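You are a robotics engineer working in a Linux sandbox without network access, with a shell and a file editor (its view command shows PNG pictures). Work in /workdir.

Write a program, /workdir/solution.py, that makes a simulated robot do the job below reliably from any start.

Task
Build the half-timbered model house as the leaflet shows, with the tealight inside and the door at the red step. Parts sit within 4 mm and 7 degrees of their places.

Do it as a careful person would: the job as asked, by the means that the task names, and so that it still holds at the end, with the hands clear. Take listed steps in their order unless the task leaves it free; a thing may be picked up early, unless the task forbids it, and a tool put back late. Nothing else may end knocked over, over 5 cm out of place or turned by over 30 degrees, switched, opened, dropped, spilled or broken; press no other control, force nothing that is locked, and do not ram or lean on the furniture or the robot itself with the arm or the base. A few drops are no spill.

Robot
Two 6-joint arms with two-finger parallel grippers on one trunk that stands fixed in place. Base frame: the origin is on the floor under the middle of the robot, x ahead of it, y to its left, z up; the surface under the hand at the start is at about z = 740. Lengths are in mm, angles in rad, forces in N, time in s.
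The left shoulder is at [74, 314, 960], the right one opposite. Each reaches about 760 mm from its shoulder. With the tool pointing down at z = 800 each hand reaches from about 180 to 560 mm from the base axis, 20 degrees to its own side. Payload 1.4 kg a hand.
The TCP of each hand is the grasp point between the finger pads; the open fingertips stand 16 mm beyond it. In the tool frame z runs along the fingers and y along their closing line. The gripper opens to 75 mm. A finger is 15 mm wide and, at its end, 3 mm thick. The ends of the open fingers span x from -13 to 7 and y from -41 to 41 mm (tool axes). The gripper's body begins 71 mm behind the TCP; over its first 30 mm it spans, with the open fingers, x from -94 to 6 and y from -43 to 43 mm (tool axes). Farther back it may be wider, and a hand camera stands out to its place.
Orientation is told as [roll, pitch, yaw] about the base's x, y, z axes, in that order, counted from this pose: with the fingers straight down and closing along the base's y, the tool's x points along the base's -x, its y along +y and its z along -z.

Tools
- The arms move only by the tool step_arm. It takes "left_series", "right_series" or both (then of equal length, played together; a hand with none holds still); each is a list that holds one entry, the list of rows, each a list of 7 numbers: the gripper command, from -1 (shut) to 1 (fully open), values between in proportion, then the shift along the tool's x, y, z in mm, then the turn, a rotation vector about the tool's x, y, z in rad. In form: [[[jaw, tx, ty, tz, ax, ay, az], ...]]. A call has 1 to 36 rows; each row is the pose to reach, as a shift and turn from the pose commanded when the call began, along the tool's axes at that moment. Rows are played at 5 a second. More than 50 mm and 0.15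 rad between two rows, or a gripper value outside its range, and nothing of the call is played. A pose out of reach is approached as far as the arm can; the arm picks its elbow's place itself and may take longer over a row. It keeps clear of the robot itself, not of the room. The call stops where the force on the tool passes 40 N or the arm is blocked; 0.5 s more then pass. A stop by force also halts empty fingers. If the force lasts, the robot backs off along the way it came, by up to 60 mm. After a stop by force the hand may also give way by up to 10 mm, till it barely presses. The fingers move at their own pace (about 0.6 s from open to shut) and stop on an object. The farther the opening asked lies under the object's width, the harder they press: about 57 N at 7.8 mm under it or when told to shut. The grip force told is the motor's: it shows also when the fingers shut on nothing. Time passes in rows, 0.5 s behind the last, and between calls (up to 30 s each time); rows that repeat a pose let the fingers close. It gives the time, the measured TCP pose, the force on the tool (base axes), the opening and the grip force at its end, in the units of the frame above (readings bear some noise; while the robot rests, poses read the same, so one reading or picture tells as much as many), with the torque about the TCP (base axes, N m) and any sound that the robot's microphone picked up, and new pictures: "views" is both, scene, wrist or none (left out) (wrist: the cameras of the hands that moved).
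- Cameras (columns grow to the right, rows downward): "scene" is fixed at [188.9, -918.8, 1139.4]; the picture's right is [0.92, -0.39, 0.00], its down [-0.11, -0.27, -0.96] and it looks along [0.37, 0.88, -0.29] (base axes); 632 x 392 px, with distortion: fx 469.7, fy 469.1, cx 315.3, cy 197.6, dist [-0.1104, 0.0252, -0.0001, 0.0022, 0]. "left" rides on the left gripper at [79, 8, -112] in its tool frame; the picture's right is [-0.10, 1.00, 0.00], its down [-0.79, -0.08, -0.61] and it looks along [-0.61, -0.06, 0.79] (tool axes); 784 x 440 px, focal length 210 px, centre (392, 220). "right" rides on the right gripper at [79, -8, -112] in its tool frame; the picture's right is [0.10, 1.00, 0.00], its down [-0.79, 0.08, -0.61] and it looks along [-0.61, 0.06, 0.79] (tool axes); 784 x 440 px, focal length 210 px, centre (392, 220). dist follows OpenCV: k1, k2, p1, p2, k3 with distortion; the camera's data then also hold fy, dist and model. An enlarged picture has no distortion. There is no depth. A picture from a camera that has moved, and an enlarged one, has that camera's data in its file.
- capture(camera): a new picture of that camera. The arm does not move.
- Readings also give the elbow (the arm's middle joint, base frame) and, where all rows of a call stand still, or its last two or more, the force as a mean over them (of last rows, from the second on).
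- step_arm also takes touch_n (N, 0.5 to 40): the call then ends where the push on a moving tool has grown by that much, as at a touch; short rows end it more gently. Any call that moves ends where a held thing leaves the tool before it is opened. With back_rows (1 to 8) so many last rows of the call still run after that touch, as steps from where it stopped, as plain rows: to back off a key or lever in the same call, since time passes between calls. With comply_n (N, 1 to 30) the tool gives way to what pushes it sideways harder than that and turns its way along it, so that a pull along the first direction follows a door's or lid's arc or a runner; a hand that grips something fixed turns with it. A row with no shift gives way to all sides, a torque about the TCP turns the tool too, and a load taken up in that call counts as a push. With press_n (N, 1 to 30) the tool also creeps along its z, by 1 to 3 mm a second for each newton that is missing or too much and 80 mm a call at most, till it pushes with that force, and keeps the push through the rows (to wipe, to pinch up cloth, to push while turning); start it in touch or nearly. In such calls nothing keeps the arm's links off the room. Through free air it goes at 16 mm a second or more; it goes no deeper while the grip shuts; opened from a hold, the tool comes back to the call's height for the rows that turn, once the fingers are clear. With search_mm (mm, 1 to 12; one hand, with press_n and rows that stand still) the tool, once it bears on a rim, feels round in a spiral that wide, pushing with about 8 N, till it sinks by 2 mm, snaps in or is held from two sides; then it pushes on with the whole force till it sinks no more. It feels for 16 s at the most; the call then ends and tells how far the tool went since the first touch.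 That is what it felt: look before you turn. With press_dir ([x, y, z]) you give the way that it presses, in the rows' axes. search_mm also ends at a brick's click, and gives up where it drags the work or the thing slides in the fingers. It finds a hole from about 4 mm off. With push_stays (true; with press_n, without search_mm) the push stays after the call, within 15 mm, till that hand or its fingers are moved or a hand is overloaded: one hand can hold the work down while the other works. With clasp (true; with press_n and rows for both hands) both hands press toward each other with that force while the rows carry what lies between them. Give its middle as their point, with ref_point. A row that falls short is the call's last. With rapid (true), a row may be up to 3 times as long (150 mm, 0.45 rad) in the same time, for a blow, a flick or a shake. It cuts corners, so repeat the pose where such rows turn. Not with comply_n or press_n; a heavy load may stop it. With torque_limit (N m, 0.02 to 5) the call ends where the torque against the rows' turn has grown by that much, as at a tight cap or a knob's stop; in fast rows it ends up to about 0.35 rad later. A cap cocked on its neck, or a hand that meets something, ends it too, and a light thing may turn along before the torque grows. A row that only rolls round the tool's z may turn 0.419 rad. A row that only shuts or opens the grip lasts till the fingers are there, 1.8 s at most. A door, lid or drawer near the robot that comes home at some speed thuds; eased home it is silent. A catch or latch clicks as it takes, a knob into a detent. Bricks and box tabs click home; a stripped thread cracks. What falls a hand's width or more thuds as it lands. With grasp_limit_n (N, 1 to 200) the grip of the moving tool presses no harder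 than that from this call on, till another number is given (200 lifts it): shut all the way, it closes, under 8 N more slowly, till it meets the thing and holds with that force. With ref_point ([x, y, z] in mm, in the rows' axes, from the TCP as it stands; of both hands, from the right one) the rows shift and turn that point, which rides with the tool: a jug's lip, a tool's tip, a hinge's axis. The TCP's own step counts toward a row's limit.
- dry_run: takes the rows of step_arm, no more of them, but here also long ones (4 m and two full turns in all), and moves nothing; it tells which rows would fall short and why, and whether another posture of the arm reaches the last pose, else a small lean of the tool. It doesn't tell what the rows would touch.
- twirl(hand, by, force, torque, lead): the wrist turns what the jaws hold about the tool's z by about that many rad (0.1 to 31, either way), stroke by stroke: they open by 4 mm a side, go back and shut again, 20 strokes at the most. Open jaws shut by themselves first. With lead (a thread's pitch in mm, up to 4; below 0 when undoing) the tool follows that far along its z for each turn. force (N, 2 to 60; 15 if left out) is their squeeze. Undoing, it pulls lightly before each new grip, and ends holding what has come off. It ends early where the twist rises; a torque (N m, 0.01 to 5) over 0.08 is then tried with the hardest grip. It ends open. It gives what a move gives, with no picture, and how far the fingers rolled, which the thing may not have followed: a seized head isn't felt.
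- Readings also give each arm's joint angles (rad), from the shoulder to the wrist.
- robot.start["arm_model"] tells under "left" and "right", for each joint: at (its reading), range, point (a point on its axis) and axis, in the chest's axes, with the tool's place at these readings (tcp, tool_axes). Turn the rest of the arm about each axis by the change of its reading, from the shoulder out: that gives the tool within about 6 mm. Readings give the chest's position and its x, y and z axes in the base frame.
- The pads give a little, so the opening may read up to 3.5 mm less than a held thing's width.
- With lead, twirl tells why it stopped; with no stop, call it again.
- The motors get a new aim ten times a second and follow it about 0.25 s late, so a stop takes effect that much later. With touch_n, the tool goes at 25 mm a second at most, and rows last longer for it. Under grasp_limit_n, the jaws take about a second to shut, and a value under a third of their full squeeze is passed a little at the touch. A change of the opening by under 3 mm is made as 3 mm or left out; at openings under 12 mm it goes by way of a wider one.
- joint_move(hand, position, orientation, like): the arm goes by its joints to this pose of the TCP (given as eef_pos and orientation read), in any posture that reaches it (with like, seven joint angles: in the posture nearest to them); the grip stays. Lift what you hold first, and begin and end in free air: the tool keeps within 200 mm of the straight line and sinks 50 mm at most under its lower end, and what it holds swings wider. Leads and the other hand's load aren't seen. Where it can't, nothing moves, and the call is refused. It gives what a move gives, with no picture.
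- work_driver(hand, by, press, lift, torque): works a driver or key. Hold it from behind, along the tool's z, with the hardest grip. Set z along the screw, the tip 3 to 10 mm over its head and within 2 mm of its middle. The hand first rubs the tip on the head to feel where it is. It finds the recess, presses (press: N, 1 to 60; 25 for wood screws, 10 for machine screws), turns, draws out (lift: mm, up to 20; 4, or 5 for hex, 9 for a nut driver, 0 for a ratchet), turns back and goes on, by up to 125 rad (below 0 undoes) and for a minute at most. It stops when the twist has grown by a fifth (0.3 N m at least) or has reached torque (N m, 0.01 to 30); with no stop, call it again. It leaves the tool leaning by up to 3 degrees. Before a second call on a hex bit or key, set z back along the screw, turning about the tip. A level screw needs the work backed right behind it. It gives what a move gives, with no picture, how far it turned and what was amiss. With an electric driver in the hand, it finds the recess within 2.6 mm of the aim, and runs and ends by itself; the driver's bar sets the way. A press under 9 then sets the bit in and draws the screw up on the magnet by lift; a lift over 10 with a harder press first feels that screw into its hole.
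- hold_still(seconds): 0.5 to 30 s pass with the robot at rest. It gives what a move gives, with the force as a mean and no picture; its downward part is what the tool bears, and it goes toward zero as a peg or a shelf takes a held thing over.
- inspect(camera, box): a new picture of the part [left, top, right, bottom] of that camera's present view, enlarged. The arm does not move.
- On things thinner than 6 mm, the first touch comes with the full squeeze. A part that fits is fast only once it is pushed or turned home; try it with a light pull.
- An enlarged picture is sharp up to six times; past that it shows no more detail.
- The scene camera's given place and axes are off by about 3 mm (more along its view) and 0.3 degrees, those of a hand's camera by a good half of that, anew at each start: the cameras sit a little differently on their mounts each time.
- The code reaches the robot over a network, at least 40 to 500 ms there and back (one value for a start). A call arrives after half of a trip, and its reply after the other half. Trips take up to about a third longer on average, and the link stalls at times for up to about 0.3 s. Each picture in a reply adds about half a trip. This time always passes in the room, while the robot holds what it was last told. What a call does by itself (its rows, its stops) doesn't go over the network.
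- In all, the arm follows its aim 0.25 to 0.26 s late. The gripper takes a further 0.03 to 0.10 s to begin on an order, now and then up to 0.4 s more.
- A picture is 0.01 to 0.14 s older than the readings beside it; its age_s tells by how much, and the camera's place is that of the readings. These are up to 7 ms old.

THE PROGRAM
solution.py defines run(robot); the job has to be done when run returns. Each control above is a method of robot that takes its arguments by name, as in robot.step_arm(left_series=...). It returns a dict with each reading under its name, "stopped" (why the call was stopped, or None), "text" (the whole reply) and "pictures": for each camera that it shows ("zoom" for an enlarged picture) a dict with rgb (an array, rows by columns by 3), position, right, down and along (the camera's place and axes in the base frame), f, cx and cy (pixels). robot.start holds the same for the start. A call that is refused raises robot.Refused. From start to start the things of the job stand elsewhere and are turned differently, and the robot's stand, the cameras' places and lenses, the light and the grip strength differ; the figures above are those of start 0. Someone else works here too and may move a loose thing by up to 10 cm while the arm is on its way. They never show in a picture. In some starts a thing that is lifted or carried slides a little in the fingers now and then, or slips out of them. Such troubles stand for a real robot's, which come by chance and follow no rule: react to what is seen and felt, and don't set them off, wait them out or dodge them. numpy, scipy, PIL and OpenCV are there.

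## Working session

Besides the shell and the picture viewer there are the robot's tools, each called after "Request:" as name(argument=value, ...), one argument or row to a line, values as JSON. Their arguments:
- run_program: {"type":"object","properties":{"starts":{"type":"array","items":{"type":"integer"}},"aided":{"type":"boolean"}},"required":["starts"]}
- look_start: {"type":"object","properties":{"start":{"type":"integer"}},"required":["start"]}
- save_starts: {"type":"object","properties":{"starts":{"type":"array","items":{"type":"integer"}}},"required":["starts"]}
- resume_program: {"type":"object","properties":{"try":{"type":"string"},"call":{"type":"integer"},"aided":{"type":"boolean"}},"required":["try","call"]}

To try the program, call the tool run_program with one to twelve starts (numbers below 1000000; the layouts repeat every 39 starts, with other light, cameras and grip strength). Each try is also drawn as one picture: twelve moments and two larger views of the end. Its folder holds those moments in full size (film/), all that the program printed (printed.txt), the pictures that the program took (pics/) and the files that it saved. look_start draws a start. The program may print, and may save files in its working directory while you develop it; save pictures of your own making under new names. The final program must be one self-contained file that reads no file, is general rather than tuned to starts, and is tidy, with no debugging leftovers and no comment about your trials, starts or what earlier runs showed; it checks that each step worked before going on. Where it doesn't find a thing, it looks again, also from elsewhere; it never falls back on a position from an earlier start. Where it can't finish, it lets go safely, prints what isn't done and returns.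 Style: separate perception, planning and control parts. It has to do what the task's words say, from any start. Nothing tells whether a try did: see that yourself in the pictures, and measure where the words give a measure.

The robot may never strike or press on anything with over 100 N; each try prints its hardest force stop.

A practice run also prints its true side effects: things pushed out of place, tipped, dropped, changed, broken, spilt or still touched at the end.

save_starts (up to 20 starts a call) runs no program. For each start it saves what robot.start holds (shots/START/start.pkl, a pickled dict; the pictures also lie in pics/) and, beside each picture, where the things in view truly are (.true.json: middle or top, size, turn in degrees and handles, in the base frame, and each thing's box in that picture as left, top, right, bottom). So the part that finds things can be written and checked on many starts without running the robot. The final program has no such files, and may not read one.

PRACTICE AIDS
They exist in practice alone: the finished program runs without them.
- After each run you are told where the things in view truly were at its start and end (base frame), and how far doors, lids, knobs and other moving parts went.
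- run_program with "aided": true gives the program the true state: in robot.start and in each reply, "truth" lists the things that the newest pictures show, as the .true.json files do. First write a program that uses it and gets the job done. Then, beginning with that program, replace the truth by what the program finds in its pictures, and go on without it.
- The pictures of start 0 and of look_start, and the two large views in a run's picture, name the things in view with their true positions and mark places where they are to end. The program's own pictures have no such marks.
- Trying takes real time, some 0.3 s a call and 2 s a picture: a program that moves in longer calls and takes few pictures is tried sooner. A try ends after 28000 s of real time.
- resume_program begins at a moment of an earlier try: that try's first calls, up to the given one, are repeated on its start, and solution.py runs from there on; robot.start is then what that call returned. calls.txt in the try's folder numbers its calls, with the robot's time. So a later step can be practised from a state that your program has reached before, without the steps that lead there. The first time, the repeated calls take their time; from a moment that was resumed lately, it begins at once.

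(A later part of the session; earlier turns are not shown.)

```bash
cd /workdir && cat src/56_shove.py src/57_site.py src/65_crew.py src/68_lookout.py
```

```text
# ======================================================================
# Planning: shoving a thing over the table with the shut fingertips
# ======================================================================

SHOVE_LENGTHS = (40.0, 85.0)
SHOVE_SHARES = np.linspace(0, 1, 7)
SHOVE_GAP = 4.0  # from the fingertips to the wall before they push
YAW_STEPS = 48
TIPS = np.vstack([finger.outline[finger.outline[:, 2] > -35][::2, :3] for finger in FINGERS.values()])
SHOVE_TURNS = np.array([rot_y(-lean * DEG) @ rot_x(tilt * DEG) @ rot_z(roll * DEG) @ FINGERS_DOWN
                        for lean in range(-10, 71, 10) for tilt in (-20, 0, 20) for roll in range(-90, 91, 45)])


class Shoves:
    """Where each shove takes a kind of thing, in its own frame: positions as complex numbers, and yaws."""

    def __init__(self, kind):
        rows = [(point, heading, wall, length) for point, heading, wall in kind.shoves for length in SHOVE_LENGTHS]
        self.points, self.headings, self.walls, self.lengths = (np.array(column, float) for column in zip(*rows))
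        radius = 0.85 * np.linalg.norm(kind.hull.high[:2])  # at which the table's friction acts
        contacts, ways = self.points[:, 0] + 1j * self.points[:, 1], np.exp(1j * self.headings)
        spins = (contacts.conj() * ways).imag / radius ** 2 + 1e-9
        self.yaws = np.outer(spins * self.lengths / np.abs(ways + 1j * spins * contacts), SHOVE_SHARES)
        self.spots = (ways / (1j * spins))[:, None] * (np.exp(1j * self.yaws) - 1)

    def path(self, number):
        spots = self.spots[number]
        return pose(np.c_[spots.real, spots.imag, 0 * SHOVE_SHARES], rot_z(self.yaws[number]))


shoves_for = functools.cache(Shoves)


class Shove:
    """One hand's shove. The thing's path and the tool's poses are given in the thing's first frame."""

    def __init__(self, hand, thing, number, tools, tip, approach, retreat):
        shoves = shoves_for(thing.kind)
        self.hand, self.thing, self.contact = hand, thing, number // len(SHOVE_LENGTHS)
        self.path, self.on_top = shoves.path(number), shoves.walls[number] == 0
        self.tools, self.tip, self.approach, self.retreat = tools, tip, approach, retreat


def shove_tools(hand, thing, number):
    """For each turn of the tool: its poses along a shove, the same drawn back from the wall, and its touching point."""
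    shoves = shoves_for(thing.kind)
    path, wall = thing.pose @ shoves.path(number), shoves.walls[number]
    contacts = apply(path, shoves.points[number])
    ways = path[:, :3, :3] @ rot_z(shoves.headings[number])[:, 0]
    outward = contacts[0] - arm_base(hand.side)
    turns = rot_z(np.arctan2(outward[1], outward[0])) @ SHOVE_TURNS
    points = TIPS @ np.swapaxes(turns, 1, 2)
    lowest = points[..., 2].min(1)
    ahead = np.where(points[..., 2] < lowest[:, None] + max(wall, 0.7), points @ ways[0] * (wall > 0), -np.inf)
    touching = ahead > ahead.max(1, keepdims=True) - 1
    touch = (points * touching[..., None]).sum(1) / touching.sum(1)[:, None]
    tools = pose(contacts[:, None] - np.c_[touch[:, :2], lowest], turns)
    return tools, shifted(tools, 1.5 * UP - SHOVE_GAP * (wall > 0) * ways[:, None]), np.einsum("ni,nij->nj", touch, turns)


def rough_shove_costs(room, tools):
    costs = np.maximum(station_costs(room, tools[0], UP, 0), station_costs(room, tools[-1], UP, 0))
    return costs + 1.5 * (1 + tools[0, :, 2, 2]) / (1 - np.cos(45 * DEG))


def hand_for_shove(rooms, thing, number):
    """The best way to carry out a shove; None if neither hand can."""
    options = []
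    for room in (each for each in rooms if (each.hand, number // len(SHOVE_LENGTHS)) not in thing.futile):
        tools, apart, tips = shove_tools(room.hand, thing, number)
        costs = rough_shove_costs(room, tools)
        options += [(costs[k], room, tools[:, k], apart[:, k], tips[k]) for k in np.flatnonzero(np.isfinite(costs))]
    for _, room, tools, apart, tip in sorted(options, key=lambda option: option[0])[:8]:
        if min(clearance(hand_bodies(0), tools, room.bodies), room.floor_clearance(hand_bodies(0)[2:], tools)) > 5:
            places = thing.pose @ shoves_for(thing.kind).path(number)
            legs = [empty_leg(room, Body(thing.kind.hull, places[k]), apart[k], [(0.0, 0.0)]) for k in (0, -1)]
            if np.isfinite(legs[0].cost + legs[1].cost):
                return Shove(room.hand, thing, number, inverse(thing.pose) @ np.r_[apart[:1], tools[1:]], tip, *legs)
    return None


class Leeway:
    """How much room a kind of thing has on the table, at each position and yaw."""

    def __init__(self, free, kind):
        corners = cv2.convexHull(np.float32(kind.hull.corners[:, :2]))[:, 0] @ (1, 1j)
        rim = np.concatenate([np.linspace(a, b, int(abs(b - a) / 16) + 2) for a, b in zip(corners, np.roll(corners, 1))])
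        size, maps = int(np.abs(rim).max() / CELL) + 1, []
        for yaw in np.arange(YAW_STEPS) * 2 * np.pi / YAW_STEPS:
            cells, kernel = np.round(rim * np.exp(1j * yaw) / CELL) + size * (1 + 1j), np.zeros((2 * size + 1,) * 2, np.uint8)
            kernel[cells.real.astype(int), cells.imag.astype(int)] = 1
            maps.append(cv2.erode(np.uint8(np.minimum(free, 255)), kernel))
        self.maps = np.array(maps)

    def at(self, spots, yaws):
        cells = cells_of(np.stack([spots.real, spots.imag], -1))
        steps = np.rint(yaws * YAW_STEPS / (2 * np.pi)).astype(int) % YAW_STEPS
        return self.maps[steps, cells[..., 0], cells[..., 1]].astype(float)


class Outcomes:
    """Places to which a few shoves bring a thing, each with its effort and the shoves that lead there."""

    def __init__(self, thing, leeway, firsts, rounds, region):
        shoves, self.thing = shoves_for(thing.kind), thing
        spots, yaws = np.array([complex(*thing.pose[:2, 3])]), np.array([yaw_of(thing.pose)])
        efforts, self.routes = np.zeros(1), np.full((1, rounds), -1)
        least_gap, frontier = min(leeway.at(spots, yaws)[0] - 3, 15), np.zeros(1, int)
        for step in range(rounds):
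            parents, numbers = (grid.ravel() for grid in np.meshgrid(frontier, firsts if step == 0 else range(len(shoves.spots))))
            new_spots = spots[parents, None] + np.exp(1j * yaws[parents, None]) * shoves.spots[numbers, 2::2]
            new_yaws = yaws[parents, None] + shoves.yaws[numbers, 2::2]
            gaps = leeway.at(new_spots, new_yaws).min(1)
            new_efforts = efforts[parents] + 0.5 + shoves.lengths[numbers] / 400 + np.maximum(30 - gaps, 0) / 40
            new_efforts += 1.0 * (shoves.walls[numbers] == 0)
            good = np.flatnonzero((gaps >= least_gap) & region(new_spots[:, -1]))
            good = good[np.argsort(new_efforts[good])]
            known, routes = len(spots), self.routes[parents[good]]
            routes[:, step] = numbers[good]
            spots, yaws, efforts = np.r_[spots, new_spots[good, -1]], np.r_[yaws, new_yaws[good, -1]], np.r_[efforts, new_efforts[good]]
            keys = np.round(spots / 16) + 100 * np.round(yaws % (2 * np.pi) / (8 * DEG))
            kept = np.sort(np.unique(keys, return_index=True)[1])
            spots, yaws, efforts, self.routes = spots[kept], yaws[kept], efforts[kept], np.r_[self.routes, routes][kept]
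            frontier = np.random.default_rng(0).permutation(np.arange(known, len(kept)))[:1200]
        self.places = pose(np.c_[spots.real, spots.imag, np.full(len(spots), thing.pose[2, 3])], rot_z(yaws))
        self.efforts, self.gaps = efforts, leeway.at(spots, yaws)

    def sweep(self, number):
        """The poses through which the thing passes on the way to one of the places."""
        places = [self.thing.pose]
        for shove in self.routes[number][self.routes[number] >= 0]:
            places += list(places[-1] @ shoves_for(self.thing.kind).path(shove)[2::2])
        return np.array(places)


def possible_shoves(rooms, thing):
    return {number: shove for number in range(len(shoves_for(thing.kind).spots))
            if (shove := hand_for_shove(rooms, thing, number))}


def plan_fetch(planner, thing):
    """A shove toward a place where a part is easier to take; None if there is none."""
    if thing.support is not None or thing.pose[2, 2] < 0.99 or not thing.kind.shoves:
        return None
    rooms = [planner.room(hand, [thing]) for hand in planner.world.hands]
    shoves = possible_shoves(rooms, thing)
    leeway = Leeway(planner.free_table(planner.standing([thing]), 0), thing.kind)
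    outcomes = Outcomes(thing, leeway, np.array(list(shoves), int), 2, lambda spots: spots.real > 230)
    reach = np.min([np.hypot(*(outcomes.places[:, :2, 3] - arm_base(room.hand.side)[:2]).T) for room in rooms], 0)
    totals = outcomes.efforts + np.maximum(reach - 560, 0) / 60
    singles = np.flatnonzero(outcomes.routes[:, 1] < 0)
    tried = np.unique(np.r_[0, singles[np.argsort(totals[singles])[:30]], np.argsort(totals + outcomes.efforts * -0.7)[:25]])
    totals = [totals[k] + min(12, *(Takings(room, thing.kind, outcomes.places[k], 0.0).least_cost() for room in rooms))
              for k in tried]
    return shoves.get(outcomes.routes[tried[np.argmin(totals)], 0])
# ======================================================================
# Planning: where the house is built, and where the cameras look from
# ======================================================================

HOUSE_ROOM = Shape([block(-115, 115, -90, 90, 0, 245, WOOD)])
DEMANDING = (PLASTER_PANEL, BRICK_PANEL, WINDOW_PANEL, DOOR_PANEL, FRAME, GABLE, RIDGE, ROOF)
CLEARING_COST = 3.0


@functools.cache
def seat_tools(kind):
    """For each seat of a kind: the grips with which the hand clears the house, and their tool poses over the seat."""
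    grips, bodies, out = grips_for(kind), [], []
    for step in LEAFLET:
        bodies += [Body(each.hull, place) for each, place in step]
        for seat in (place for each, place in step if each is kind):
            others = [body for body in bodies if body.place is not seat]
            ways = [(number, seat @ turn @ grips.tools[number]) for turn in kind.turns for number in np.flatnonzero(grips.usual)]
            numbers, tools = zip(*(way for way in ways
                                   if clearance(hand_bodies(grips.widths[way[0]] + 11), way[1][None], others) > 3))
            out.append((np.array(numbers), shifted(np.array(tools), seat[:3, 2] * (45 if kind is ROOF else free_height(kind.depth)))))
    return out


def site_costs(planner, sites):
    """How hard the house would be to build with the plinth at each site."""
    total = np.zeros(len(sites))
    for kind in DEMANDING:
        things = [thing for thing in planner.world.things if thing.kind is kind and thing.known]
        grips = grips_for(kind)
        over_table = apply(grips.tools, HAND_CORNERS)[..., 2].min(1) + kind.stand > 6
        anew = np.where(over_table, grips.costs + 2 * REGRASP_COST, np.inf)
        costs = np.full((len(sites), len(seat_tools(kind)), len(things)), 25.0)
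        for hand, takings in zip(planner.world.hands, zip(*map(planner.takings, things))):
            taking = np.array([np.minimum(each.costs, anew) for each in takings])
            for seat, (numbers, tools) in enumerate(seat_tools(kind)):
                setting = posture_costs(hand, sites[:, None] @ tools, 0.03)
                costs[:, seat] = np.minimum(costs[:, seat], (1.5 * setting[:, None] + taking[:, numbers]).min(-1))
        total += [matrix[linear_sum_assignment(matrix)].sum() for matrix in costs]
    return total


def best_sites(planner, plinth, shoves, without):
    """Some of the sites that shoves lead to, the best first: each with its cost, its first shove and the way there."""
    leeway = Leeway(planner.free_table(planner.standing([plinth] + without), 25), PLINTH)
    outcomes = Outcomes(plinth, leeway, np.array(list(shoves), int), 7,
                        lambda spots: (spots.real < max(450, plinth.pose[0, 3] + 20)) & (np.abs(spots.imag - 30) < 220))
    efforts = outcomes.efforts + np.maximum(45 - outcomes.gaps, 0) / 12
    luck = np.random.default_rng(0).gumbel(size=len(efforts))
    tried = np.r_[0, np.argsort(0.7 * efforts + np.abs(outcomes.places[:, 0, 3] - 310) / 25 - luck)[:250]]
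    totals = efforts[tried] + site_costs(planner, outcomes.places[tried]) - 1.0 * (tried == 0)
    return [(totals[k], shoves.get(outcomes.routes[tried[k], 0]), outcomes.sweep(tried[k])) for k in np.argsort(totals)[:40]]


def plan_site(planner, plinth):
    """The next step toward a site where the arms reach the whole house: a shove, a transfer that clears the way, or None."""
    shoves = possible_shoves([planner.room(hand, [plinth]) for hand in planner.world.hands], plinth)
    cost, shove, sweep = best_sites(planner, plinth, shoves, [])[0]
    loose = [thing for thing in planner.world.things if thing.support is None and thing.known and thing.kind.holds]
    options = []
    for free_cost, _, way in best_sites(planner, plinth, shoves, loose):
        in_the_way = [thing for thing in loose
                      if clearance([(PLINTH.hull, np.eye(4))], way[1:], [Body(thing.kind.hull, thing.pose)]) < NEAR] if len(way) > 1 else []
        if in_the_way:
            options.append((free_cost + CLEARING_COST * len(in_the_way), in_the_way, way))
    for free_cost, in_the_way, way in sorted(options, key=lambda option: option[0])[:3]:
        kept_free = [Body(PLINTH.hull, place) for place in way] + [Body(HOUSE_ROOM, way[-1])]
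        transfer = free_cost < cost and planner.clearing(in_the_way[0], kept_free)
        if transfer:
            return transfer, way[-1]
    return shove, sweep[-1]


def viewpoint(room, cover, target, distance, elevation, penalty=None, seed=0):
    """Joint angles from which the hand's camera has a free view of a point."""
    hand, rng, count = room.hand, np.random.default_rng(seed), 5000
    distances = distance * rng.uniform(0.8, 1.3, count)
    elevations = np.clip(elevation + rng.normal(0, 0.2, count), 0.25, 1.5)
    aside = rng.uniform((-0.6, 0.3), (0.6, 0.55), (count, 2))  # of the point in the picture, away from the fingers
    toward = rot_z(rng.uniform(-np.pi, np.pi, count)) @ rot_y(np.pi / 2 + elevations)
    turns = toward @ rot_z(np.pi / 2 + rng.normal(0, 0.7, count)) @ rot_y(aside[:, 0]) @ rot_x(-aside[:, 1])
    q = joints_for(pose(target - toward[:, :, 2] * distances[:, None], turns) @ inverse(hand.camera.place), hand.side)
    costs = 3 * np.log(distances / distance) ** 2 + 3 * (elevations - elevation) ** 2 + 0.3 * (q[:, 4] - np.pi / 2) ** 2
    near = joint_room(q) > 0.2
    q, costs = q[near], costs[near]
    costs += np.linalg.norm((q - hand.joints) * JOINT_WEIGHTS, axis=1) / 1500 + (0 if penalty is None else penalty(q))
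    best = np.argsort(costs)[:150]
    best = best[room.headroom(q[best], cover) > 25] if len(best) else best
    return q[best[0]] if len(best) else None


def waiting_joints(room, house):
    """A posture out of the other arm's way, with the house in view."""
    side = room.hand.side

    def in_the_way(q):
        points, _, tools = chain(q, side)
        spots = np.concatenate([points[:, 2:5], apply(tools, HAND_CORNERS), tools[:, None, :3, 3]], 1)
        return np.maximum(300 + side * spots[..., 1].T, 0).max(0) / 30 + np.maximum(tools[:, 0, 3] - 380, 0) / 100

    return viewpoint(room, cover_of(hand_bodies(FULL_OPENING)), apply(house, (0, 0, 125)), 450, 30 * DEG, in_the_way)
# ======================================================================
# Control: both arms, and their ways through free air
# ======================================================================


class Crew:
    def __init__(self, robot):
        self.world = world = World()
        self.arms = {hand: Arm(robot, world, hand) for hand in map(world.add_hand, ("left", "right"))}
        self.cameras = {hand: Camera(robot, world, hand) for hand in world.hands}
        self.planner, self.rng = Planner(world), np.random.default_rng(0)

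    def other(self, hand):
        return self.world.hands[1 - self.world.hands.index(hand)]

    def held(self, hand):
        return next(iter(self.world.riders(hand)), None)

    def cover(self, hand, opening=None):
        """Points that stand for the hand and what it holds."""
        movers = hand_bodies(hand.opening) + ([] if opening is None else hand_bodies(opening)[:2])
        return cover_of(movers + [(thing.kind.hull, thing.place) for thing in self.world.riders(hand)])

    def go_to(self, hand, joints, opening=None):
        room = self.planner.room(hand, other_joints=self.other(hand).joints)
        corners, dip = room.route(hand.joints, joints, self.cover(hand, opening), self.rng)
        if dip > TRAVEL_GAP / 2:
            raise Trouble(f"the {hand.name} arm has no clear way")
        self.arms[hand].travel(corners, opening)

    def step_aside(self, hand):
        """Sends a hand to where it waits and watches."""
        if np.abs(hand.joints - self.planner.waiting[hand]).max() > 0.1:
            self.go_to(hand, self.planner.waiting[hand], None if self.held(hand) else FULL_OPENING)

    def choose_waiting(self, house):
        for hand in self.world.hands:
            joints = waiting_joints(self.planner.room(hand), house)
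            self.planner.waiting[hand] = self.planner.waiting[hand] if joints is None else joints

    @contextlib.contextmanager
    def way_out(self, hand, *tools):
        """On trouble in close quarters, the hand backs out through these poses."""
        try:
            yield
        except Trouble:
            with contextlib.suppress(Trouble):
                self.arms[hand].glide(*tools)
            raise
# ======================================================================
# Perception at work: finding the kit, and checking each step
# ======================================================================

SURVEY_POSES = [(-3 * DEG, 270, 1015), (25 * DEG, 370, 1105)]  # lean, reach and height of the tools
LOOK_SPOTS = [(x, y, TABLE_Z) for x in (620, 350) for y in (-400, -50, 100, 450)]
LOOSE_KINDS = (PLINTH, PANEL_RACK, POST_RACK, FRAME, ROOF, ROOF, GABLE, GABLE, RIDGE, CHIMNEY, TEALIGHT)
UNSEEN = pose((0, 0, -5000))
IN_RACK = spread(0.4, 0.4, 0.2, 1 * DEG, 1 * DEG, 2 * DEG)
SEATED = spread(0.6, 0.6, 0.2, 0.5 * DEG, 0.5 * DEG, 1.5 * DEG)
FLAT = spread(0, 0, 0.3, 0.1 * DEG, 0.1 * DEG, 0)
SEARCH_RADIUS = 160.0


def sliding(thing, shift, turn):
    """The doubt that comes of sliding over the table, in the thing's axes."""
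    axes = adjoint(pose(rotation=thing.pose[:3, :3].T))
    return axes @ spread(shift, shift, 0, 0, 0, turn) @ axes.T


def between_pads(thing, shift, turn, across=0.0, tilt=0.0):
    """The doubt that comes of sliding between the fingers, in the thing's axes."""
    axes = adjoint(inverse(thing.place) @ pose((0, 0, PAD)))
    return axes @ spread(shift, across, shift, tilt, turn, tilt) @ axes.T


def corners_of(thing):
    return apply(thing.pose, thing.kind.hull.corners)


def base_of(thing):
    """The thing that stands on the table, with this one on it."""
    return thing if thing.support is None else base_of(thing.support)


def offset_between(kind, place, other):
    """How far the middle of a thing lies from where it would at another pose, and how far it is turned."""
    middle = pose(kind.shape.middle)
    distance, angle = min((gap(place @ middle, other @ turn @ middle) for turn in kind.turns), key=lambda each: each[1])
    if kind.shape.round_about_z:
        angle = np.arccos(min(1.0, place[:3, 2] @ other[:3, 2]))
    return distance, angle


class Lookout:
    def __init__(self, crew):
        self.crew, self.world, self.cameras, self.sight = crew, crew.world, crew.cameras, Sight(crew.world)
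        for kind in LOOSE_KINDS:
            thing = self.world.add_thing(kind, None, UNSEEN, ON_TABLE)
            for racked, place in RACKED.get(kind, ()):
                self.world.add_thing(racked, thing, place, IN_RACK)

    def survey(self):
        """Finds the kit on the table; looks from more places for what doesn't show at first."""
        planner, views = self.crew.planner, []
        for lean, reach, height in SURVEY_POSES:
            for hand, arm in self.crew.arms.items():
                tool = pose(arm_base(hand.side) * [1, 1, 0] + (reach, 0, height), rot_y(-lean) @ FINGERS_DOWN)
                arm.travel([hand.joints, joints_for(tool, hand.side)])
                views.append(self.cameras[hand].wide_view())
                planner.waiting[hand] = hand.joints
        missing = [thing for thing in self.world.things if thing.support is None and not self.sight.find(views, thing)]
        planner.ground = Ground(self.sight, views)
        for spot in LOOK_SPOTS:
            if missing and (view := self.view_from_afar(np.array(spot))):
                views.append(view)
                missing = [thing for thing in missing if not self.sight.find([view], thing)]
                planner.ground = Ground(self.sight, views)

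    def view_from_afar(self, spot, turn=0):
        """A view of the table round a spot, from a new place for each turn; None if no hand gets there."""
        hands = sorted(self.world.hands, key=lambda hand: hand.side * spot[1])
        for hand in hands[::-1] if turn % 2 else hands:
            room = self.crew.planner.room(hand)
            joints = viewpoint(room, self.crew.cover(hand), spot, 380, 50 * DEG, seed=turn)
            if joints is not None:
                self.crew.step_aside(self.crew.other(hand))
                self.crew.go_to(hand, joints)
                return self.view_round(hand, spot)
        return None

    def view_round(self, hand, spot):
        return self.cameras[hand].view_of(np.c_[circle(SEARCH_RADIUS, *spot[:2], 8), np.full(8, TABLE_Z + 20)], 0)

    def search(self, thing, rests=None):
        """Looks for a thing near where it was, and then all over the table."""
        was = thing.pose[:3, 3]

        def near(spots):
            return np.linalg.norm(spots - was[:2], axis=1) < SEARCH_RADIUS

        looks = [(np.array(spot), 0, in_work_area) for spot in LOOK_SPOTS]
        if thing.known:
            if self.sight.find([self.view_round(hand, was) for hand in self.world.hands], thing, near, rests):
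                return
            looks = [(np.r_[was[:2], TABLE_Z], turn, near) for turn in range(3)] + looks
        for spot, turn, allowed in looks:
            view = self.view_from_afar(spot, turn)
            if view and self.sight.find([view], thing, allowed, rests):
                return
        self.world.reset(thing, None, UNSEEN, ON_TABLE)

    def locate(self, hand, thing, leeway=(10, 7 * DEG)):
        """Measures a thing that a hand works on; tells whether it is there, or None if it is hidden."""
        base = base_of(thing)
        view = self.cameras[hand].view_of(np.vstack([corners_of(thing), corners_of(base)]), 10 + leeway[0])
        there = self.sight.follow(view, base, sliding(base, *leeway))
        if there and base is not thing:
            self.sight.follow(view, thing, least=0.3)
        return there

    def sight_work(self, hand, thing, goal, close):
        """Measures a held part against the place where it goes, with both cameras."""
        support, corners = goal.support, thing.kind.hull.corners
        foot = corners[corners[:, 2] < 20]
        points = np.vstack([apply(thing.pose, foot if close else corners), apply(goal.pose @ pose((0, 0, goal.depth)), foot)])
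        view = self.cameras[hand].view_of(points if close or support is None else np.vstack([points, corners_of(support)]),
                                          35 if close else 10)
        if support is not None and self.sight.follow(view, support, sliding(support, 8, 5 * DEG)) is False and not close:
            raise Missing(support)
        found = self.sight_part(view, thing, goal, between_pads(thing, 4, 8 * DEG))
        if not found:
            found = self.sight.follow(view, thing, between_pads(thing, 9, 22 * DEG))
        if goal.final:
            view = self.cameras[self.crew.other(hand)].view_of(np.vstack([points, corners_of(support)]), 10)
            found = self.sight.follow(view, support) and self.sight_part(view, thing, goal) or found
        if found is False:
            raise Trouble(f"the {thing.kind.name} doesn't show in the hand")

    def sight_part(self, view, thing, goal, leeway=None):
        for carrier in self.world.carriers(thing.kind) if goal.final else ():
            self.sight.follow(view, carrier)
        return self.sight.follow(view, thing, leeway)

    def confirm(self, hand, thing, goal):
        """Looks whether a part that was let go stands at its goal."""
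        support = goal.support
        self.world.loosen(thing, spread([1.0] * 3, [1.5 * DEG] * 3))
        points = np.vstack([corners_of(thing), corners_of(support)])
        view = self.cameras[hand].view_of(points)
        self.sight.follow(view, support, sliding(support, 8, 5 * DEG))
        found = self.sight.follow(view, thing, spread([3] * 3, [5 * DEG] * 3))
        if goal.final:
            view = self.cameras[self.crew.other(hand)].view_of(points)
            found = self.sight.follow(view, support) and self.sight.follow(view, thing) or found
        if not found:
            raise Missing(thing)
        distance, angle = offset_between(thing.kind, thing.pose, goal.pose)
        if distance > 3.3 or angle > 6 * DEG:
            raise Trouble(f"the {thing.kind.name} stands {distance:.1f} mm and {angle / DEG:.0f} degrees off")
        self.world.absorb(thing, support, inverse(support.pose) @ self.world.seat_pose(thing.kind, goal), np.linalg.inv(SEATED))
```

```bash
cd /workdir && cat src/25_arm.py src/60_control.py src/40_world.py
```

```text
# ======================================================================
# The robot: kinematics and bodies. Side is +1 for the right arm, -1 for the left
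# ======================================================================

JOINT_LOW = np.array([-1.7, -0.9, 0.44, -1.52, 0.3, -2.04])
JOINT_HIGH = np.array([1.7, 1.9, 2.7, 1.52, 2.84, 2.04])
UPPER_ARM, FOREARM, ELBOW_SET, WRIST, WRIST_SKEW = 264.0, 245.0, 60.0, 73.5, 0.0058
TCP = np.array([44.0, 0.0, 166.8])
FINGERS_DOWN = np.diag([-1.0, 1.0, -1.0])
PAD = 8.0  # from the TCP to the middle of the part of the fingers that grips
FULL_OPENING = 75.0


def arm_base(side):
    return np.array([60.0, -300.0 * side, 960.0])


def chain(q, side):
    """A point on each joint's axis, the axes, and the tool's pose."""
    turn = rot_z(side * q[..., 0])
    points, axes = [arm_base(side) + 0 * turn[..., 0]], [side * turn[..., 2]]
    point = points[0] + 20 * turn[..., 0]
    for angle, link in ((q[..., 1], (0, 0, UPPER_ARM)), (q[..., 2], (-ELBOW_SET, 0, FOREARM)),
                        (q[..., 3] + WRIST_SKEW, (0, 0, WRIST))):
        points.append(point)
        axes.append(turn[..., 1])
        turn = turn @ rot_y(angle)
        point = point + turn @ link
    axes.append(side * turn[..., 0])
    turn = turn @ rot_x(side * (q[..., 4] - np.pi / 2))
    axes.append(side * turn[..., 2])
    turn = turn @ rot_z(side * q[..., 5])
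    return np.stack(points + [point, point], -2), np.stack(axes, -2), pose(point + turn @ TCP, turn)


def forward(q, side):
    return chain(q, side)[2]


def tool_jacobian(q, side):
    """Speed and spin of the TCP for each joint, in the base's axes."""
    points, axes, tool = chain(q, side)
    return np.vstack([np.cross(axes, tool[:3, 3] - points).T, axes.T])


def joints_for(tools, side):
    """Joint angles for tool poses; a pose out of reach gets a straight elbow."""
    turn = tools[..., :3, :3]
    centre = tools[..., :3, 3] - turn @ TCP - arm_base(side)
    swing = np.arctan2(centre[..., 1], centre[..., 0])
    cos, sin = np.cos(swing)[..., None], np.sin(swing)[..., None]
    outward = cos * turn[..., 0, :] + sin * turn[..., 1, :]
    across = cos * turn[..., 1, :] - sin * turn[..., 0, :]
    pitch = np.arctan2(outward[..., 2], turn[..., 2, 2]) % (2 * np.pi)
    cos, sin = np.cos(pitch), np.sin(pitch)
    first = cos[..., None] * outward - sin[..., None] * turn[..., 2, :]
    tilt = np.arcsin(np.clip(-across[..., 2], -1, 1))
    roll = np.arctan2(-first[..., 1], first[..., 0])
    out = np.hypot(centre[..., 0], centre[..., 1]) - 20 - WRIST * sin
    up = centre[..., 2] - WRIST * cos
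    lower = np.hypot(FOREARM, ELBOW_SET)
    bend_cos = (out ** 2 + up ** 2 - UPPER_ARM ** 2 - lower ** 2) / (2 * UPPER_ARM * lower)
    bend = np.arccos(np.clip(bend_cos, -1, 1))
    shoulder = np.arctan2(out, up) - np.arctan2(lower * np.sin(bend), UPPER_ARM + lower * np.cos(bend))
    elbow = bend + np.arctan2(ELBOW_SET, FOREARM)
    return np.stack([side * swing, shoulder, elbow, pitch - shoulder - elbow - WRIST_SKEW,
                     side * tilt + np.pi / 2, side * roll], -1)


def joint_room(q):
    """How far the joints stay from the limits that they work well within (below 0: beyond)."""
    return np.minimum(q - JOINT_LOW, JOINT_HIGH - q).min(-1)


def finger_shape(sign, grow=0.0):
    sections = [(16 + grow, -7, 7, 3), (0, -17, 7.5, 6.5), (-27, -41, 9, 13), (-48, -76, 10, 21), (-62, -96, 10, 25)]
    outlines = [rectangle(x0 - grow, x1 + grow, -sign * grow, sign * (thick + grow)) for _, x0, x1, thick in sections]
    return Shape([taper(outlines[k + 1], outlines[k], sections[k + 1][0], sections[k][0], HAND)
                  for k in range(len(sections) - 1)])


FINGERS = {sign: finger_shape(sign) for sign in (-1, 1)}
FINGER_SHADES = {sign: finger_shape(sign, 1.5) for sign in (-1, 1)}
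PALM = Shape([block(-96, 10, -48, 48, -92, -62, HAND), prism(circle(30, -44, 0, 8), -167, -92, HAND),
              block(-92, -68, -25, 25, -122, -92, HAND)])
CAMERA_MOUNT = Shape([block(72, 102, -23, 23, -138, -106, HAND), block(-20, 72, -15, 15, -133, -117, HAND)])
LINK_BALL = Shape([prism(circle(45, sides=8), -45, 45, HAND)])
STAND = Shape([block(-100, 166, -435, 435, 795, 850, HAND)])


def hand_bodies(opening, fingers=FINGERS):
    """The hand's shapes with their poses in the tool's frame; the fingers come first."""
    return [(fingers[s], pose((0, s * opening / 2, 0))) for s in (-1, 1)] + [(PALM, np.eye(4)), (CAMERA_MOUNT, np.eye(4))]


def link_balls(points):
    """Centres of balls that cover the arm between its joints, from the shoulder to the wrist."""
    shares = np.r_[np.arange(0, 2, 0.2), 2, 2.5, 3]
    return np.maximum(1 - np.abs(shares[:, None] - np.arange(4)), 0) @ points[..., 1:5, :]
# ======================================================================
# Control: moving the soft arms along planned ways
# ======================================================================

ROW_SHIFT, ROW_TURN, MOST_ROWS = 44.0, 0.13, 36
STIFFNESS = np.array([76.0, 80.0, 70.0, 10.5, 10.0, 10.0]) * 1000  # N mm for one rad
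FRICTION = np.array([4.5, 15.0, 9.0, 5.0, 9.0, 8.0]) / 1000  # how far a joint lags its command
SHAKE = np.array([6.0, 16.0, -13.0, 8.0, 10.0, 8.0]) / 1000  # just frees every joint
DYING_SHAKE = np.array([2.2, -2.0, 1.8, -1.6, 1.4, -1.2, 1.0, 0.0])[:, None] * SHAKE
STRAIGHT_ELBOW = 0.34
HARDEST_PUSH = 14.0


class Trouble(Exception):
    """A step didn't go as planned."""


class Dropped(Trouble):
    """A part has left the fingers."""


class Missing(Trouble):
    def __init__(self, thing):
        super().__init__(f"the {thing.kind.name} isn't where it was")
        self.thing = thing


def read_pose(reply, name):
    return pose(reply[name + "_eef_pos"], Rotation.from_euler("xyz", reply[name + "_orientation"]).as_matrix() @ FINGERS_DOWN)


def paced(path, side, pace):
    """Picks rows from a dense path of joint angles, easing in and out; at pace 1 they are the longest allowed."""
    tools = forward(path, side)
    shifts = np.linalg.norm(np.diff(tools[:, :3, 3], axis=0), axis=1)
    turns = np.linalg.norm(np.diff(tools[:, :3, :3], axis=0), axis=(1, 2)) * ROOT_HALF
    effort = np.r_[0, np.cumsum(np.maximum(shifts / ROW_SHIFT, turns / ROW_TURN) + 1e-9)]
    for count in itertools.count(1):
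        steps = np.minimum(pace, 0.35 * np.minimum(np.arange(1, count + 1), np.arange(count, 0, -1)))
        if steps.sum() >= effort[-1]:
            marks = np.cumsum(steps) / steps.sum() * effort[-1]
            return np.stack([np.interp(marks, effort, column) for column in path.T], 1)


def against_friction(start, rows):
    """Leads each joint by its lag, in the direction in which it is about to move."""
    before, after = np.vstack([start, start, rows])[:len(rows)], np.vstack([rows, rows[-1], rows[-1]])[2:]
    return rows + FRICTION * np.clip((after - before) / (0.3 * FRICTION), -1, 1)


def push_lead(joints, side, force, point=(0, 0, 0)):
    """How far the commands have to lead the joints for a point on the tool to push with a force."""
    lever = forward(joints, side)[:3, :3] @ point
    return tool_jacobian(joints, side).T @ np.r_[force, np.cross(lever, force)] / STIFFNESS


class Arm:
    """Commands one arm. Rows are joint angles as the motors read them; poses are true ones."""

    def __init__(self, robot, world, hand):
        self.robot, self.world, self.hand = robot, world, hand
        self.command, self.command_known = None, False
        self.jaw, self.support = FULL_OPENING, 0.4 * UP  # the force that makes up for the arm's sag
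        self.take_in(robot.start)

    def take_in(self, reply):
        name = self.hand.name
        self.posture = reply[name + "_joint angles"]
        self.world.take_readings(self.hand, joints_for(read_pose(reply, name), self.hand.side), reply[name + "_width"])

    def take_command(self):
        """Makes the present pose the commanded one, from which all rows count."""
        self.command = forward(self.hand.read_joints, self.hand.side)
        angles = Rotation.from_matrix(self.command[:3, :3] @ FINGERS_DOWN).as_euler("xyz")
        with contextlib.suppress(self.robot.Refused):
            self.take_in(self.robot.joint_move(hand=self.hand.name, position=self.command[:3, 3].tolist(),
                                               orientation=angles.tolist(), like=self.posture))
            self.command_known = True

    def send(self, tools, jaws, **options):
        """Has the tool go through poses as they are read, in as few calls as the limits allow."""
        while tools:
            series, last = [], self.command
            while tools and len(series) < MOST_ROWS and gap(self.command, last)[1] < 2.4:
                share = 1 / max(1.0, *np.divide(gap(last, tools[0]), (49.0, 0.147)))
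                self.jaw = jaws[0] if share < 1 else jaws.pop(0)
                last = blend(last, tools[0], share) if share < 1 else tools.pop(0)
                series.append([float(2 * self.jaw / FULL_OPENING - 1), *pose_twist(inverse(self.command) @ last).tolist()])
            try:
                reply = self.robot.step_arm(**{self.hand.name + "_series": [series]}, **options)
            except self.robot.Refused as refusal:
                raise Trouble(f"a move of the {self.hand.name} arm was refused: {refusal}") from None
            self.command = last
            self.take_in(reply)
            if reply["stopped"] or "out of reach" in reply["text"]:
                self.command, self.command_known = read_pose(reply, self.hand.name), False
                reason = reply["stopped"] or "out of reach"
                raise (Dropped if "left the tool" in reason else Trouble)(f"the {self.hand.name} arm stopped: {reason}")

    def play(self, rows, jaws=None):
        if not self.command_known:
            self.take_command()
        side, force = self.hand.side, self.support + UP * sum(thing.kind.weight for thing in self.world.riders(self.hand))
        rows = np.array([row + push_lead(row, side, force) for row in rows])
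        rows[:, 2] = np.maximum(rows[:, 2], STRAIGHT_ELBOW)
        self.send(list(forward(rows, side)), [self.jaw] * len(rows) if jaws is None else jaws)

    def rows_for(self, tools):
        rows = self.hand.reading_for(joints_for(tools, self.hand.side))
        if joint_room(rows).min() < -0.05:
            raise Trouble(f"the {self.hand.name} arm can't reach that far")
        return rows

    def travel(self, corners, opening=None):
        """Follows a path of true joint angles through free air."""
        path = np.vstack([np.linspace(a, b, 40) for a, b in zip(corners, corners[1:])])
        rows = paced(self.hand.reading_for(path), self.hand.side, 1.0)
        rows = np.vstack([against_friction(self.hand.read_joints, rows), rows[-1]])
        half = len(rows) // 2
        self.play(rows, [self.jaw] * half + [self.jaw if opening is None else opening] * (len(rows) - half))

    def straight_rows(self, tools, pace):
        rows, at = [], self.hand.pose
        for tool in tools:
            path = self.rows_for(np.array([blend(at, tool, share) for share in np.linspace(0, 1, 12)]))
            rows.append(against_friction(path[0], paced(path, self.hand.side, pace)))
            at = tool
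        return np.vstack(rows), path[-1]

    def glide(self, *tools, pace=0.35):
        """Moves the tool along straight lines."""
        rows, end = self.straight_rows(tools, pace)
        self.play(np.vstack([rows, rows[-1], end]))

    def settle(self, tool, point=(0, 0, 0), within=1.0, pace=0.35, tries=3):
        """Brings a point on the tool to rest at its place, shaking the joints free of their friction."""
        rows, end = self.straight_rows([tool], pace)
        for attempt in range(tries):
            lead_in = rows if attempt == 0 and gap(self.hand.pose, tool)[0] > 6 else np.zeros((0, 6))
            self.play(np.vstack([lead_in, end + DYING_SHAKE]))
            miss = apply(tool, point) - apply(self.hand.pose, point)
            self.support = np.clip(self.support + 0.05 * miss.clip(-3, 3), -2, 2)
            if np.linalg.norm(miss) < within:
                break

    def press(self, tools, forces, point=(0, 0, 0)):
        """Goes through poses and pushes, one for each row, with shaking joints."""
        rows = self.rows_for(np.array(tools)) + [push_lead(self.hand.joints, self.hand.side, force, point) for force in forces]
        self.play(np.vstack([rows + 1.3 * SHAKE * (-1.0) ** np.arange(len(rows))[:, None], rows[-1]]))

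    def push(self, tools, tip, force, down):
        """Pushes a load along a path with a point of the tool, and fits the force to how far that lags."""
        self.press([blend(self.hand.pose, tools[0], share) for share in (0.3, 0.6, 0.9, 1, 1)],
                   np.outer([0, 0.2, 0.5, 0.8, 1], -down * UP), tip)
        applied = 0.0
        for before, tool in zip(tools, tools[1:]):
            way = unit((tool - before)[:3, 3] * (1, 1, 0))
            shares = np.linspace(0, 1, 4 + int(abs(force - applied) / 2))[1:]
            self.press([blend(before, tool, share) for share in shares],
                       np.outer(applied + shares * (force - applied), way) - down * UP, tip)
            lag = (apply(tool, tip) - apply(self.hand.pose, tip)) @ way
            applied, force = force, np.clip(force + 0.08 * np.clip(lag, -15, 15), 0, HARDEST_PUSH)

    def relax(self):
        self.play([self.hand.read_joints] * 2)

    def set_jaw(self, opening, **options):
        """Opens or shuts the fingers while the arm stays as it is."""
        self.send([self.command] * 2, [opening] * 2, **options)
# ======================================================================
# Perception: one Kalman filter over the arms' errors and the poses of all things
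# ======================================================================

OFFSET_ERROR = np.array([1.5, 3.5, 4.0, 3.0, 2.0, 1.5]) * DEG  # of each joint's reading
FLEX_ERROR = np.array([0.0, 2.0, 2.0, 2.0, 2.0, 0.0]) * DEG  # under the hand's weight
PLAY_ERROR = np.array([0.2, 0.12, 0.12, 0.12, 0.25, 0.25]) * DEG
FIT_FLOOR = spread([0.12] * 3, [0.12 * DEG] * 3)  # what no picture tells better
RANGE_FLOOR = 0.005  # likewise for a distance from the camera, as a share of it
ON_TABLE = spread(150, 150, 0.3, 0.1 * DEG, 0.1 * DEG, 1.0)


def lying_doubt(place):
    """The doubt about a thing that lies somewhere on the table, in its own axes."""
    turn = adjoint(pose(rotation=place[:3, :3].T))
    return turn @ ON_TABLE @ turn.T


class Node:
    """A frame with an uncertain pose on its support: the room (None), a hand or a thing."""

    def __init__(self, support, place, slot):
        self.support, self.place, self.slot = support, place, slot

    @property
    def pose(self):
        return self.place if self.support is None else self.support.pose @ self.place

    def jacobian(self, size):
        """How the filter's states move the frame, as twists in the base frame."""
        out = np.zeros((6, size)) if self.support is None else self.support.jacobian(size)
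        out[:, self.slot] += adjoint(self.pose)
        return out

    def correct(self, change):
        self.place = self.place @ twist_pose(change[self.slot])


class Thing(Node):
    def __init__(self, kind, support, place, slot):
        super().__init__(support, place, slot)
        self.kind, self.seat = kind, None  # its goal, once it is built in
        self.futile = set()  # the shoves that hardly moved it

    @property
    def built(self):
        return self.seat is not None

    @property
    def known(self):
        return self.pose[2, 3] > 0


class Hand:
    """An arm's readings, and its offsets, flex and play, which lead from them to the truth."""

    def __init__(self, name, slot):
        self.name, self.side, self.slot = name, 1 if name == "right" else -1, slot
        self.errors = np.zeros(18)
        self.support = self.camera = self.tint = None
        self.read_joints, self.opening = np.zeros(6), FULL_OPENING

    def loads(self, q):
        """The lever that the hand's weight has on each joint, in 300 mm."""
        points, axes, tool = chain(q, self.side)
        arms = apply(tool, (-44, 0, -110))[..., None, :] - points
        return (arms[..., 0] * axes[..., 1] - arms[..., 1] * axes[..., 0]) / 300

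    def effects(self, q):
        """The joint errors that each state causes in this posture."""
        return np.hstack([np.eye(6), np.diag(self.loads(q)), np.eye(6)])

    def error_at(self, q):
        return self.errors[:6] + self.loads(q) * self.errors[6:12] + self.errors[12:]

    def reading_for(self, q):
        """What the joints read when they truly stand at these angles."""
        return q - self.error_at(q - self.error_at(q))

    def update(self):
        self.joints = self.read_joints + self.error_at(self.read_joints)
        self.pose = forward(self.joints, self.side)

    def jacobian(self, size):
        points, axes, _ = chain(self.joints, self.side)
        out = np.zeros((6, size))
        out[:, self.slot] = np.vstack([np.cross(points, axes).T, axes.T]) @ self.effects(self.read_joints)
        return out

    def correct(self, change):
        self.errors = self.errors + change[self.slot]
        self.update()


class World:
    def __init__(self):
        self.covariance = np.zeros((0, 0))
        self.nodes, self.things, self.hands = [], [], []

    def new_slot(self, covariance):
        size = len(self.covariance)
        self.covariance = np.pad(self.covariance, (0, len(covariance)))
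        self.covariance[size:, size:] = covariance
        return slice(size, size + len(covariance))

    def add_hand(self, name):
        hand = Hand(name, None)
        covariance = spread(OFFSET_ERROR, FLEX_ERROR, PLAY_ERROR)
        # The tool is turned by degrees, but displaced by some millimetres only.
        for q in (np.array([0.3, 0.4, 1.4, 1.3, 1.57, 0.0]), np.array([0.0, 0.9, 1.1, 0.7, 1.57, 0.0])):
            shift = tool_jacobian(q, hand.side)[:3] @ hand.effects(q)
            spreading = covariance @ shift.T
            covariance -= spreading @ np.linalg.solve(shift @ spreading + 7.0 ** 2 * np.eye(3), spreading.T)
        hand.slot = self.new_slot(covariance)
        self.nodes.append(hand)
        self.hands.append(hand)
        return hand

    def add_camera(self, support, place, covariance):
        self.nodes.append(Node(support, place, self.new_slot(covariance)))
        return self.nodes[-1]

    def add_thing(self, kind, support, place, covariance):
        self.things.append(Thing(kind, support, place, self.new_slot(covariance)))
        self.nodes.append(self.things[-1])
        return self.things[-1]

    def take_readings(self, hand, joints, opening):
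        """After a move, the play in the joints is in part a new one."""
        travel = np.abs(joints - hand.read_joints)
        if travel.max() > 1e-4:
            kept = np.exp(-travel / 0.5 - 0.15 * np.minimum(travel / 0.004, 1))
            play = np.arange(hand.slot.stop - 6, hand.slot.stop)
            self.covariance[play] *= kept[:, None]
            self.covariance[:, play] *= kept
            self.covariance[play, play] += (1 - kept ** 2) * PLAY_ERROR ** 2
            hand.errors[-6:] *= kept
        hand.read_joints, hand.opening = joints, opening
        hand.update()

    def relative_jacobian(self, node, other):
        """How the states move a frame against another, as twists in the frame itself."""
        size = len(self.covariance)
        return adjoint(inverse(node.pose)) @ (node.jacobian(size) - (0 if other is None else other.jacobian(size)))

    def doubt(self, node, other):
        jacobian = self.relative_jacobian(node, other)
        return jacobian @ self.covariance @ jacobian.T

    def loosen(self, node, covariance):
        self.covariance[node.slot, node.slot] += covariance

    def reset(self, node, support, place, covariance):
        """Forgets what was known of a pose."""
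        node.support, node.place = support, place
        self.covariance[node.slot] = self.covariance[:, node.slot] = 0
        self.loosen(node, covariance)

    def hand_over(self, node, support):
        """Lets a thing ride on another support from now on, where it is."""
        change = np.eye(len(self.covariance))
        change[node.slot] = self.relative_jacobian(node, support)
        node.place = node.pose if support is None else inverse(support.pose) @ node.pose
        node.support = support
        self.covariance = change @ self.covariance @ change.T

    def absorb(self, node, other, place, information, pull=None):
        """Takes in a measurement of a frame's pose in another frame."""
        pull = np.zeros(6) if pull is None else pull
        applied = np.zeros(len(self.covariance))
        for _ in range(4):
            jacobian = self.relative_jacobian(node, other)
            believed = node.pose if other is None else inverse(other.pose) @ node.pose
            miss = pose_twist(inverse(believed) @ place) + jacobian @ applied
            spreading = self.covariance @ jacobian.T
            gain = spreading @ np.linalg.inv(np.eye(6) + information @ jacobian @ spreading)
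            change = gain @ (information @ miss + pull) - applied
            for each in self.nodes:
                each.correct(change)
            applied += change
            if np.abs(jacobian @ change * [1, 1, 1, 100, 100, 100]).max() < 1.5:
                break
        self.covariance -= gain @ information @ spreading.T
        self.covariance = (self.covariance + self.covariance.T) / 2

    def absorb_fit(self, thing, camera, fit):
        """Takes in a fit, no surer than the floor allows about the middle of what was seen."""
        middle = fit.edges.rows[:, :3].mean(0)
        lever, ray = adjoint(pose(middle)), np.r_[RANGE_FLOOR * (middle - inverse(fit.place)[:3, 3]), 0, 0, 0]
        soften = np.linalg.inv(np.eye(6) + fit.information @ lever @ (FIT_FLOOR + np.outer(ray, ray)) @ lever.T)
        self.absorb(thing, camera, fit.place, soften @ fit.information, soften @ fit.pull)

    def riders(self, support):
        return [thing for thing in self.things if thing.support is support]

    def carriers(self, kind):
        """The built parts on which a kind of part comes to rest."""
        return [thing for thing in self.things if thing.built and kind in CARRIERS and thing.kind is CARRIERS[kind][0]]

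    def seat_pose(self, kind, goal):
        """Where a part's goal lies, given how the parts that carry it really stand."""
        carriers = self.carriers(kind) if goal.final else []
        if not carriers:
            return goal.pose
        meant, found = (np.vstack([apply(place, CARRIERS[kind][1]) for place in places])[:, :2] @ (1, 1j)
                        for places in zip(*((each.seat.place, each.place) for each in carriers)))
        turn = np.angle(np.vdot(meant - meant.mean(), found - found.mean()))
        shift = found.mean() - np.exp(1j * turn) * meant.mean()
        return goal.support.pose @ flat_pose(shift.real, shift.imag, 0, turn) @ goal.place

    def group(self, thing):
        """A thing together with all that stands on it."""
        return Group([(thing.kind.shape, np.eye(4))] + [(rider.kind.shape, rider.place) for rider in self.riders(thing)])
```

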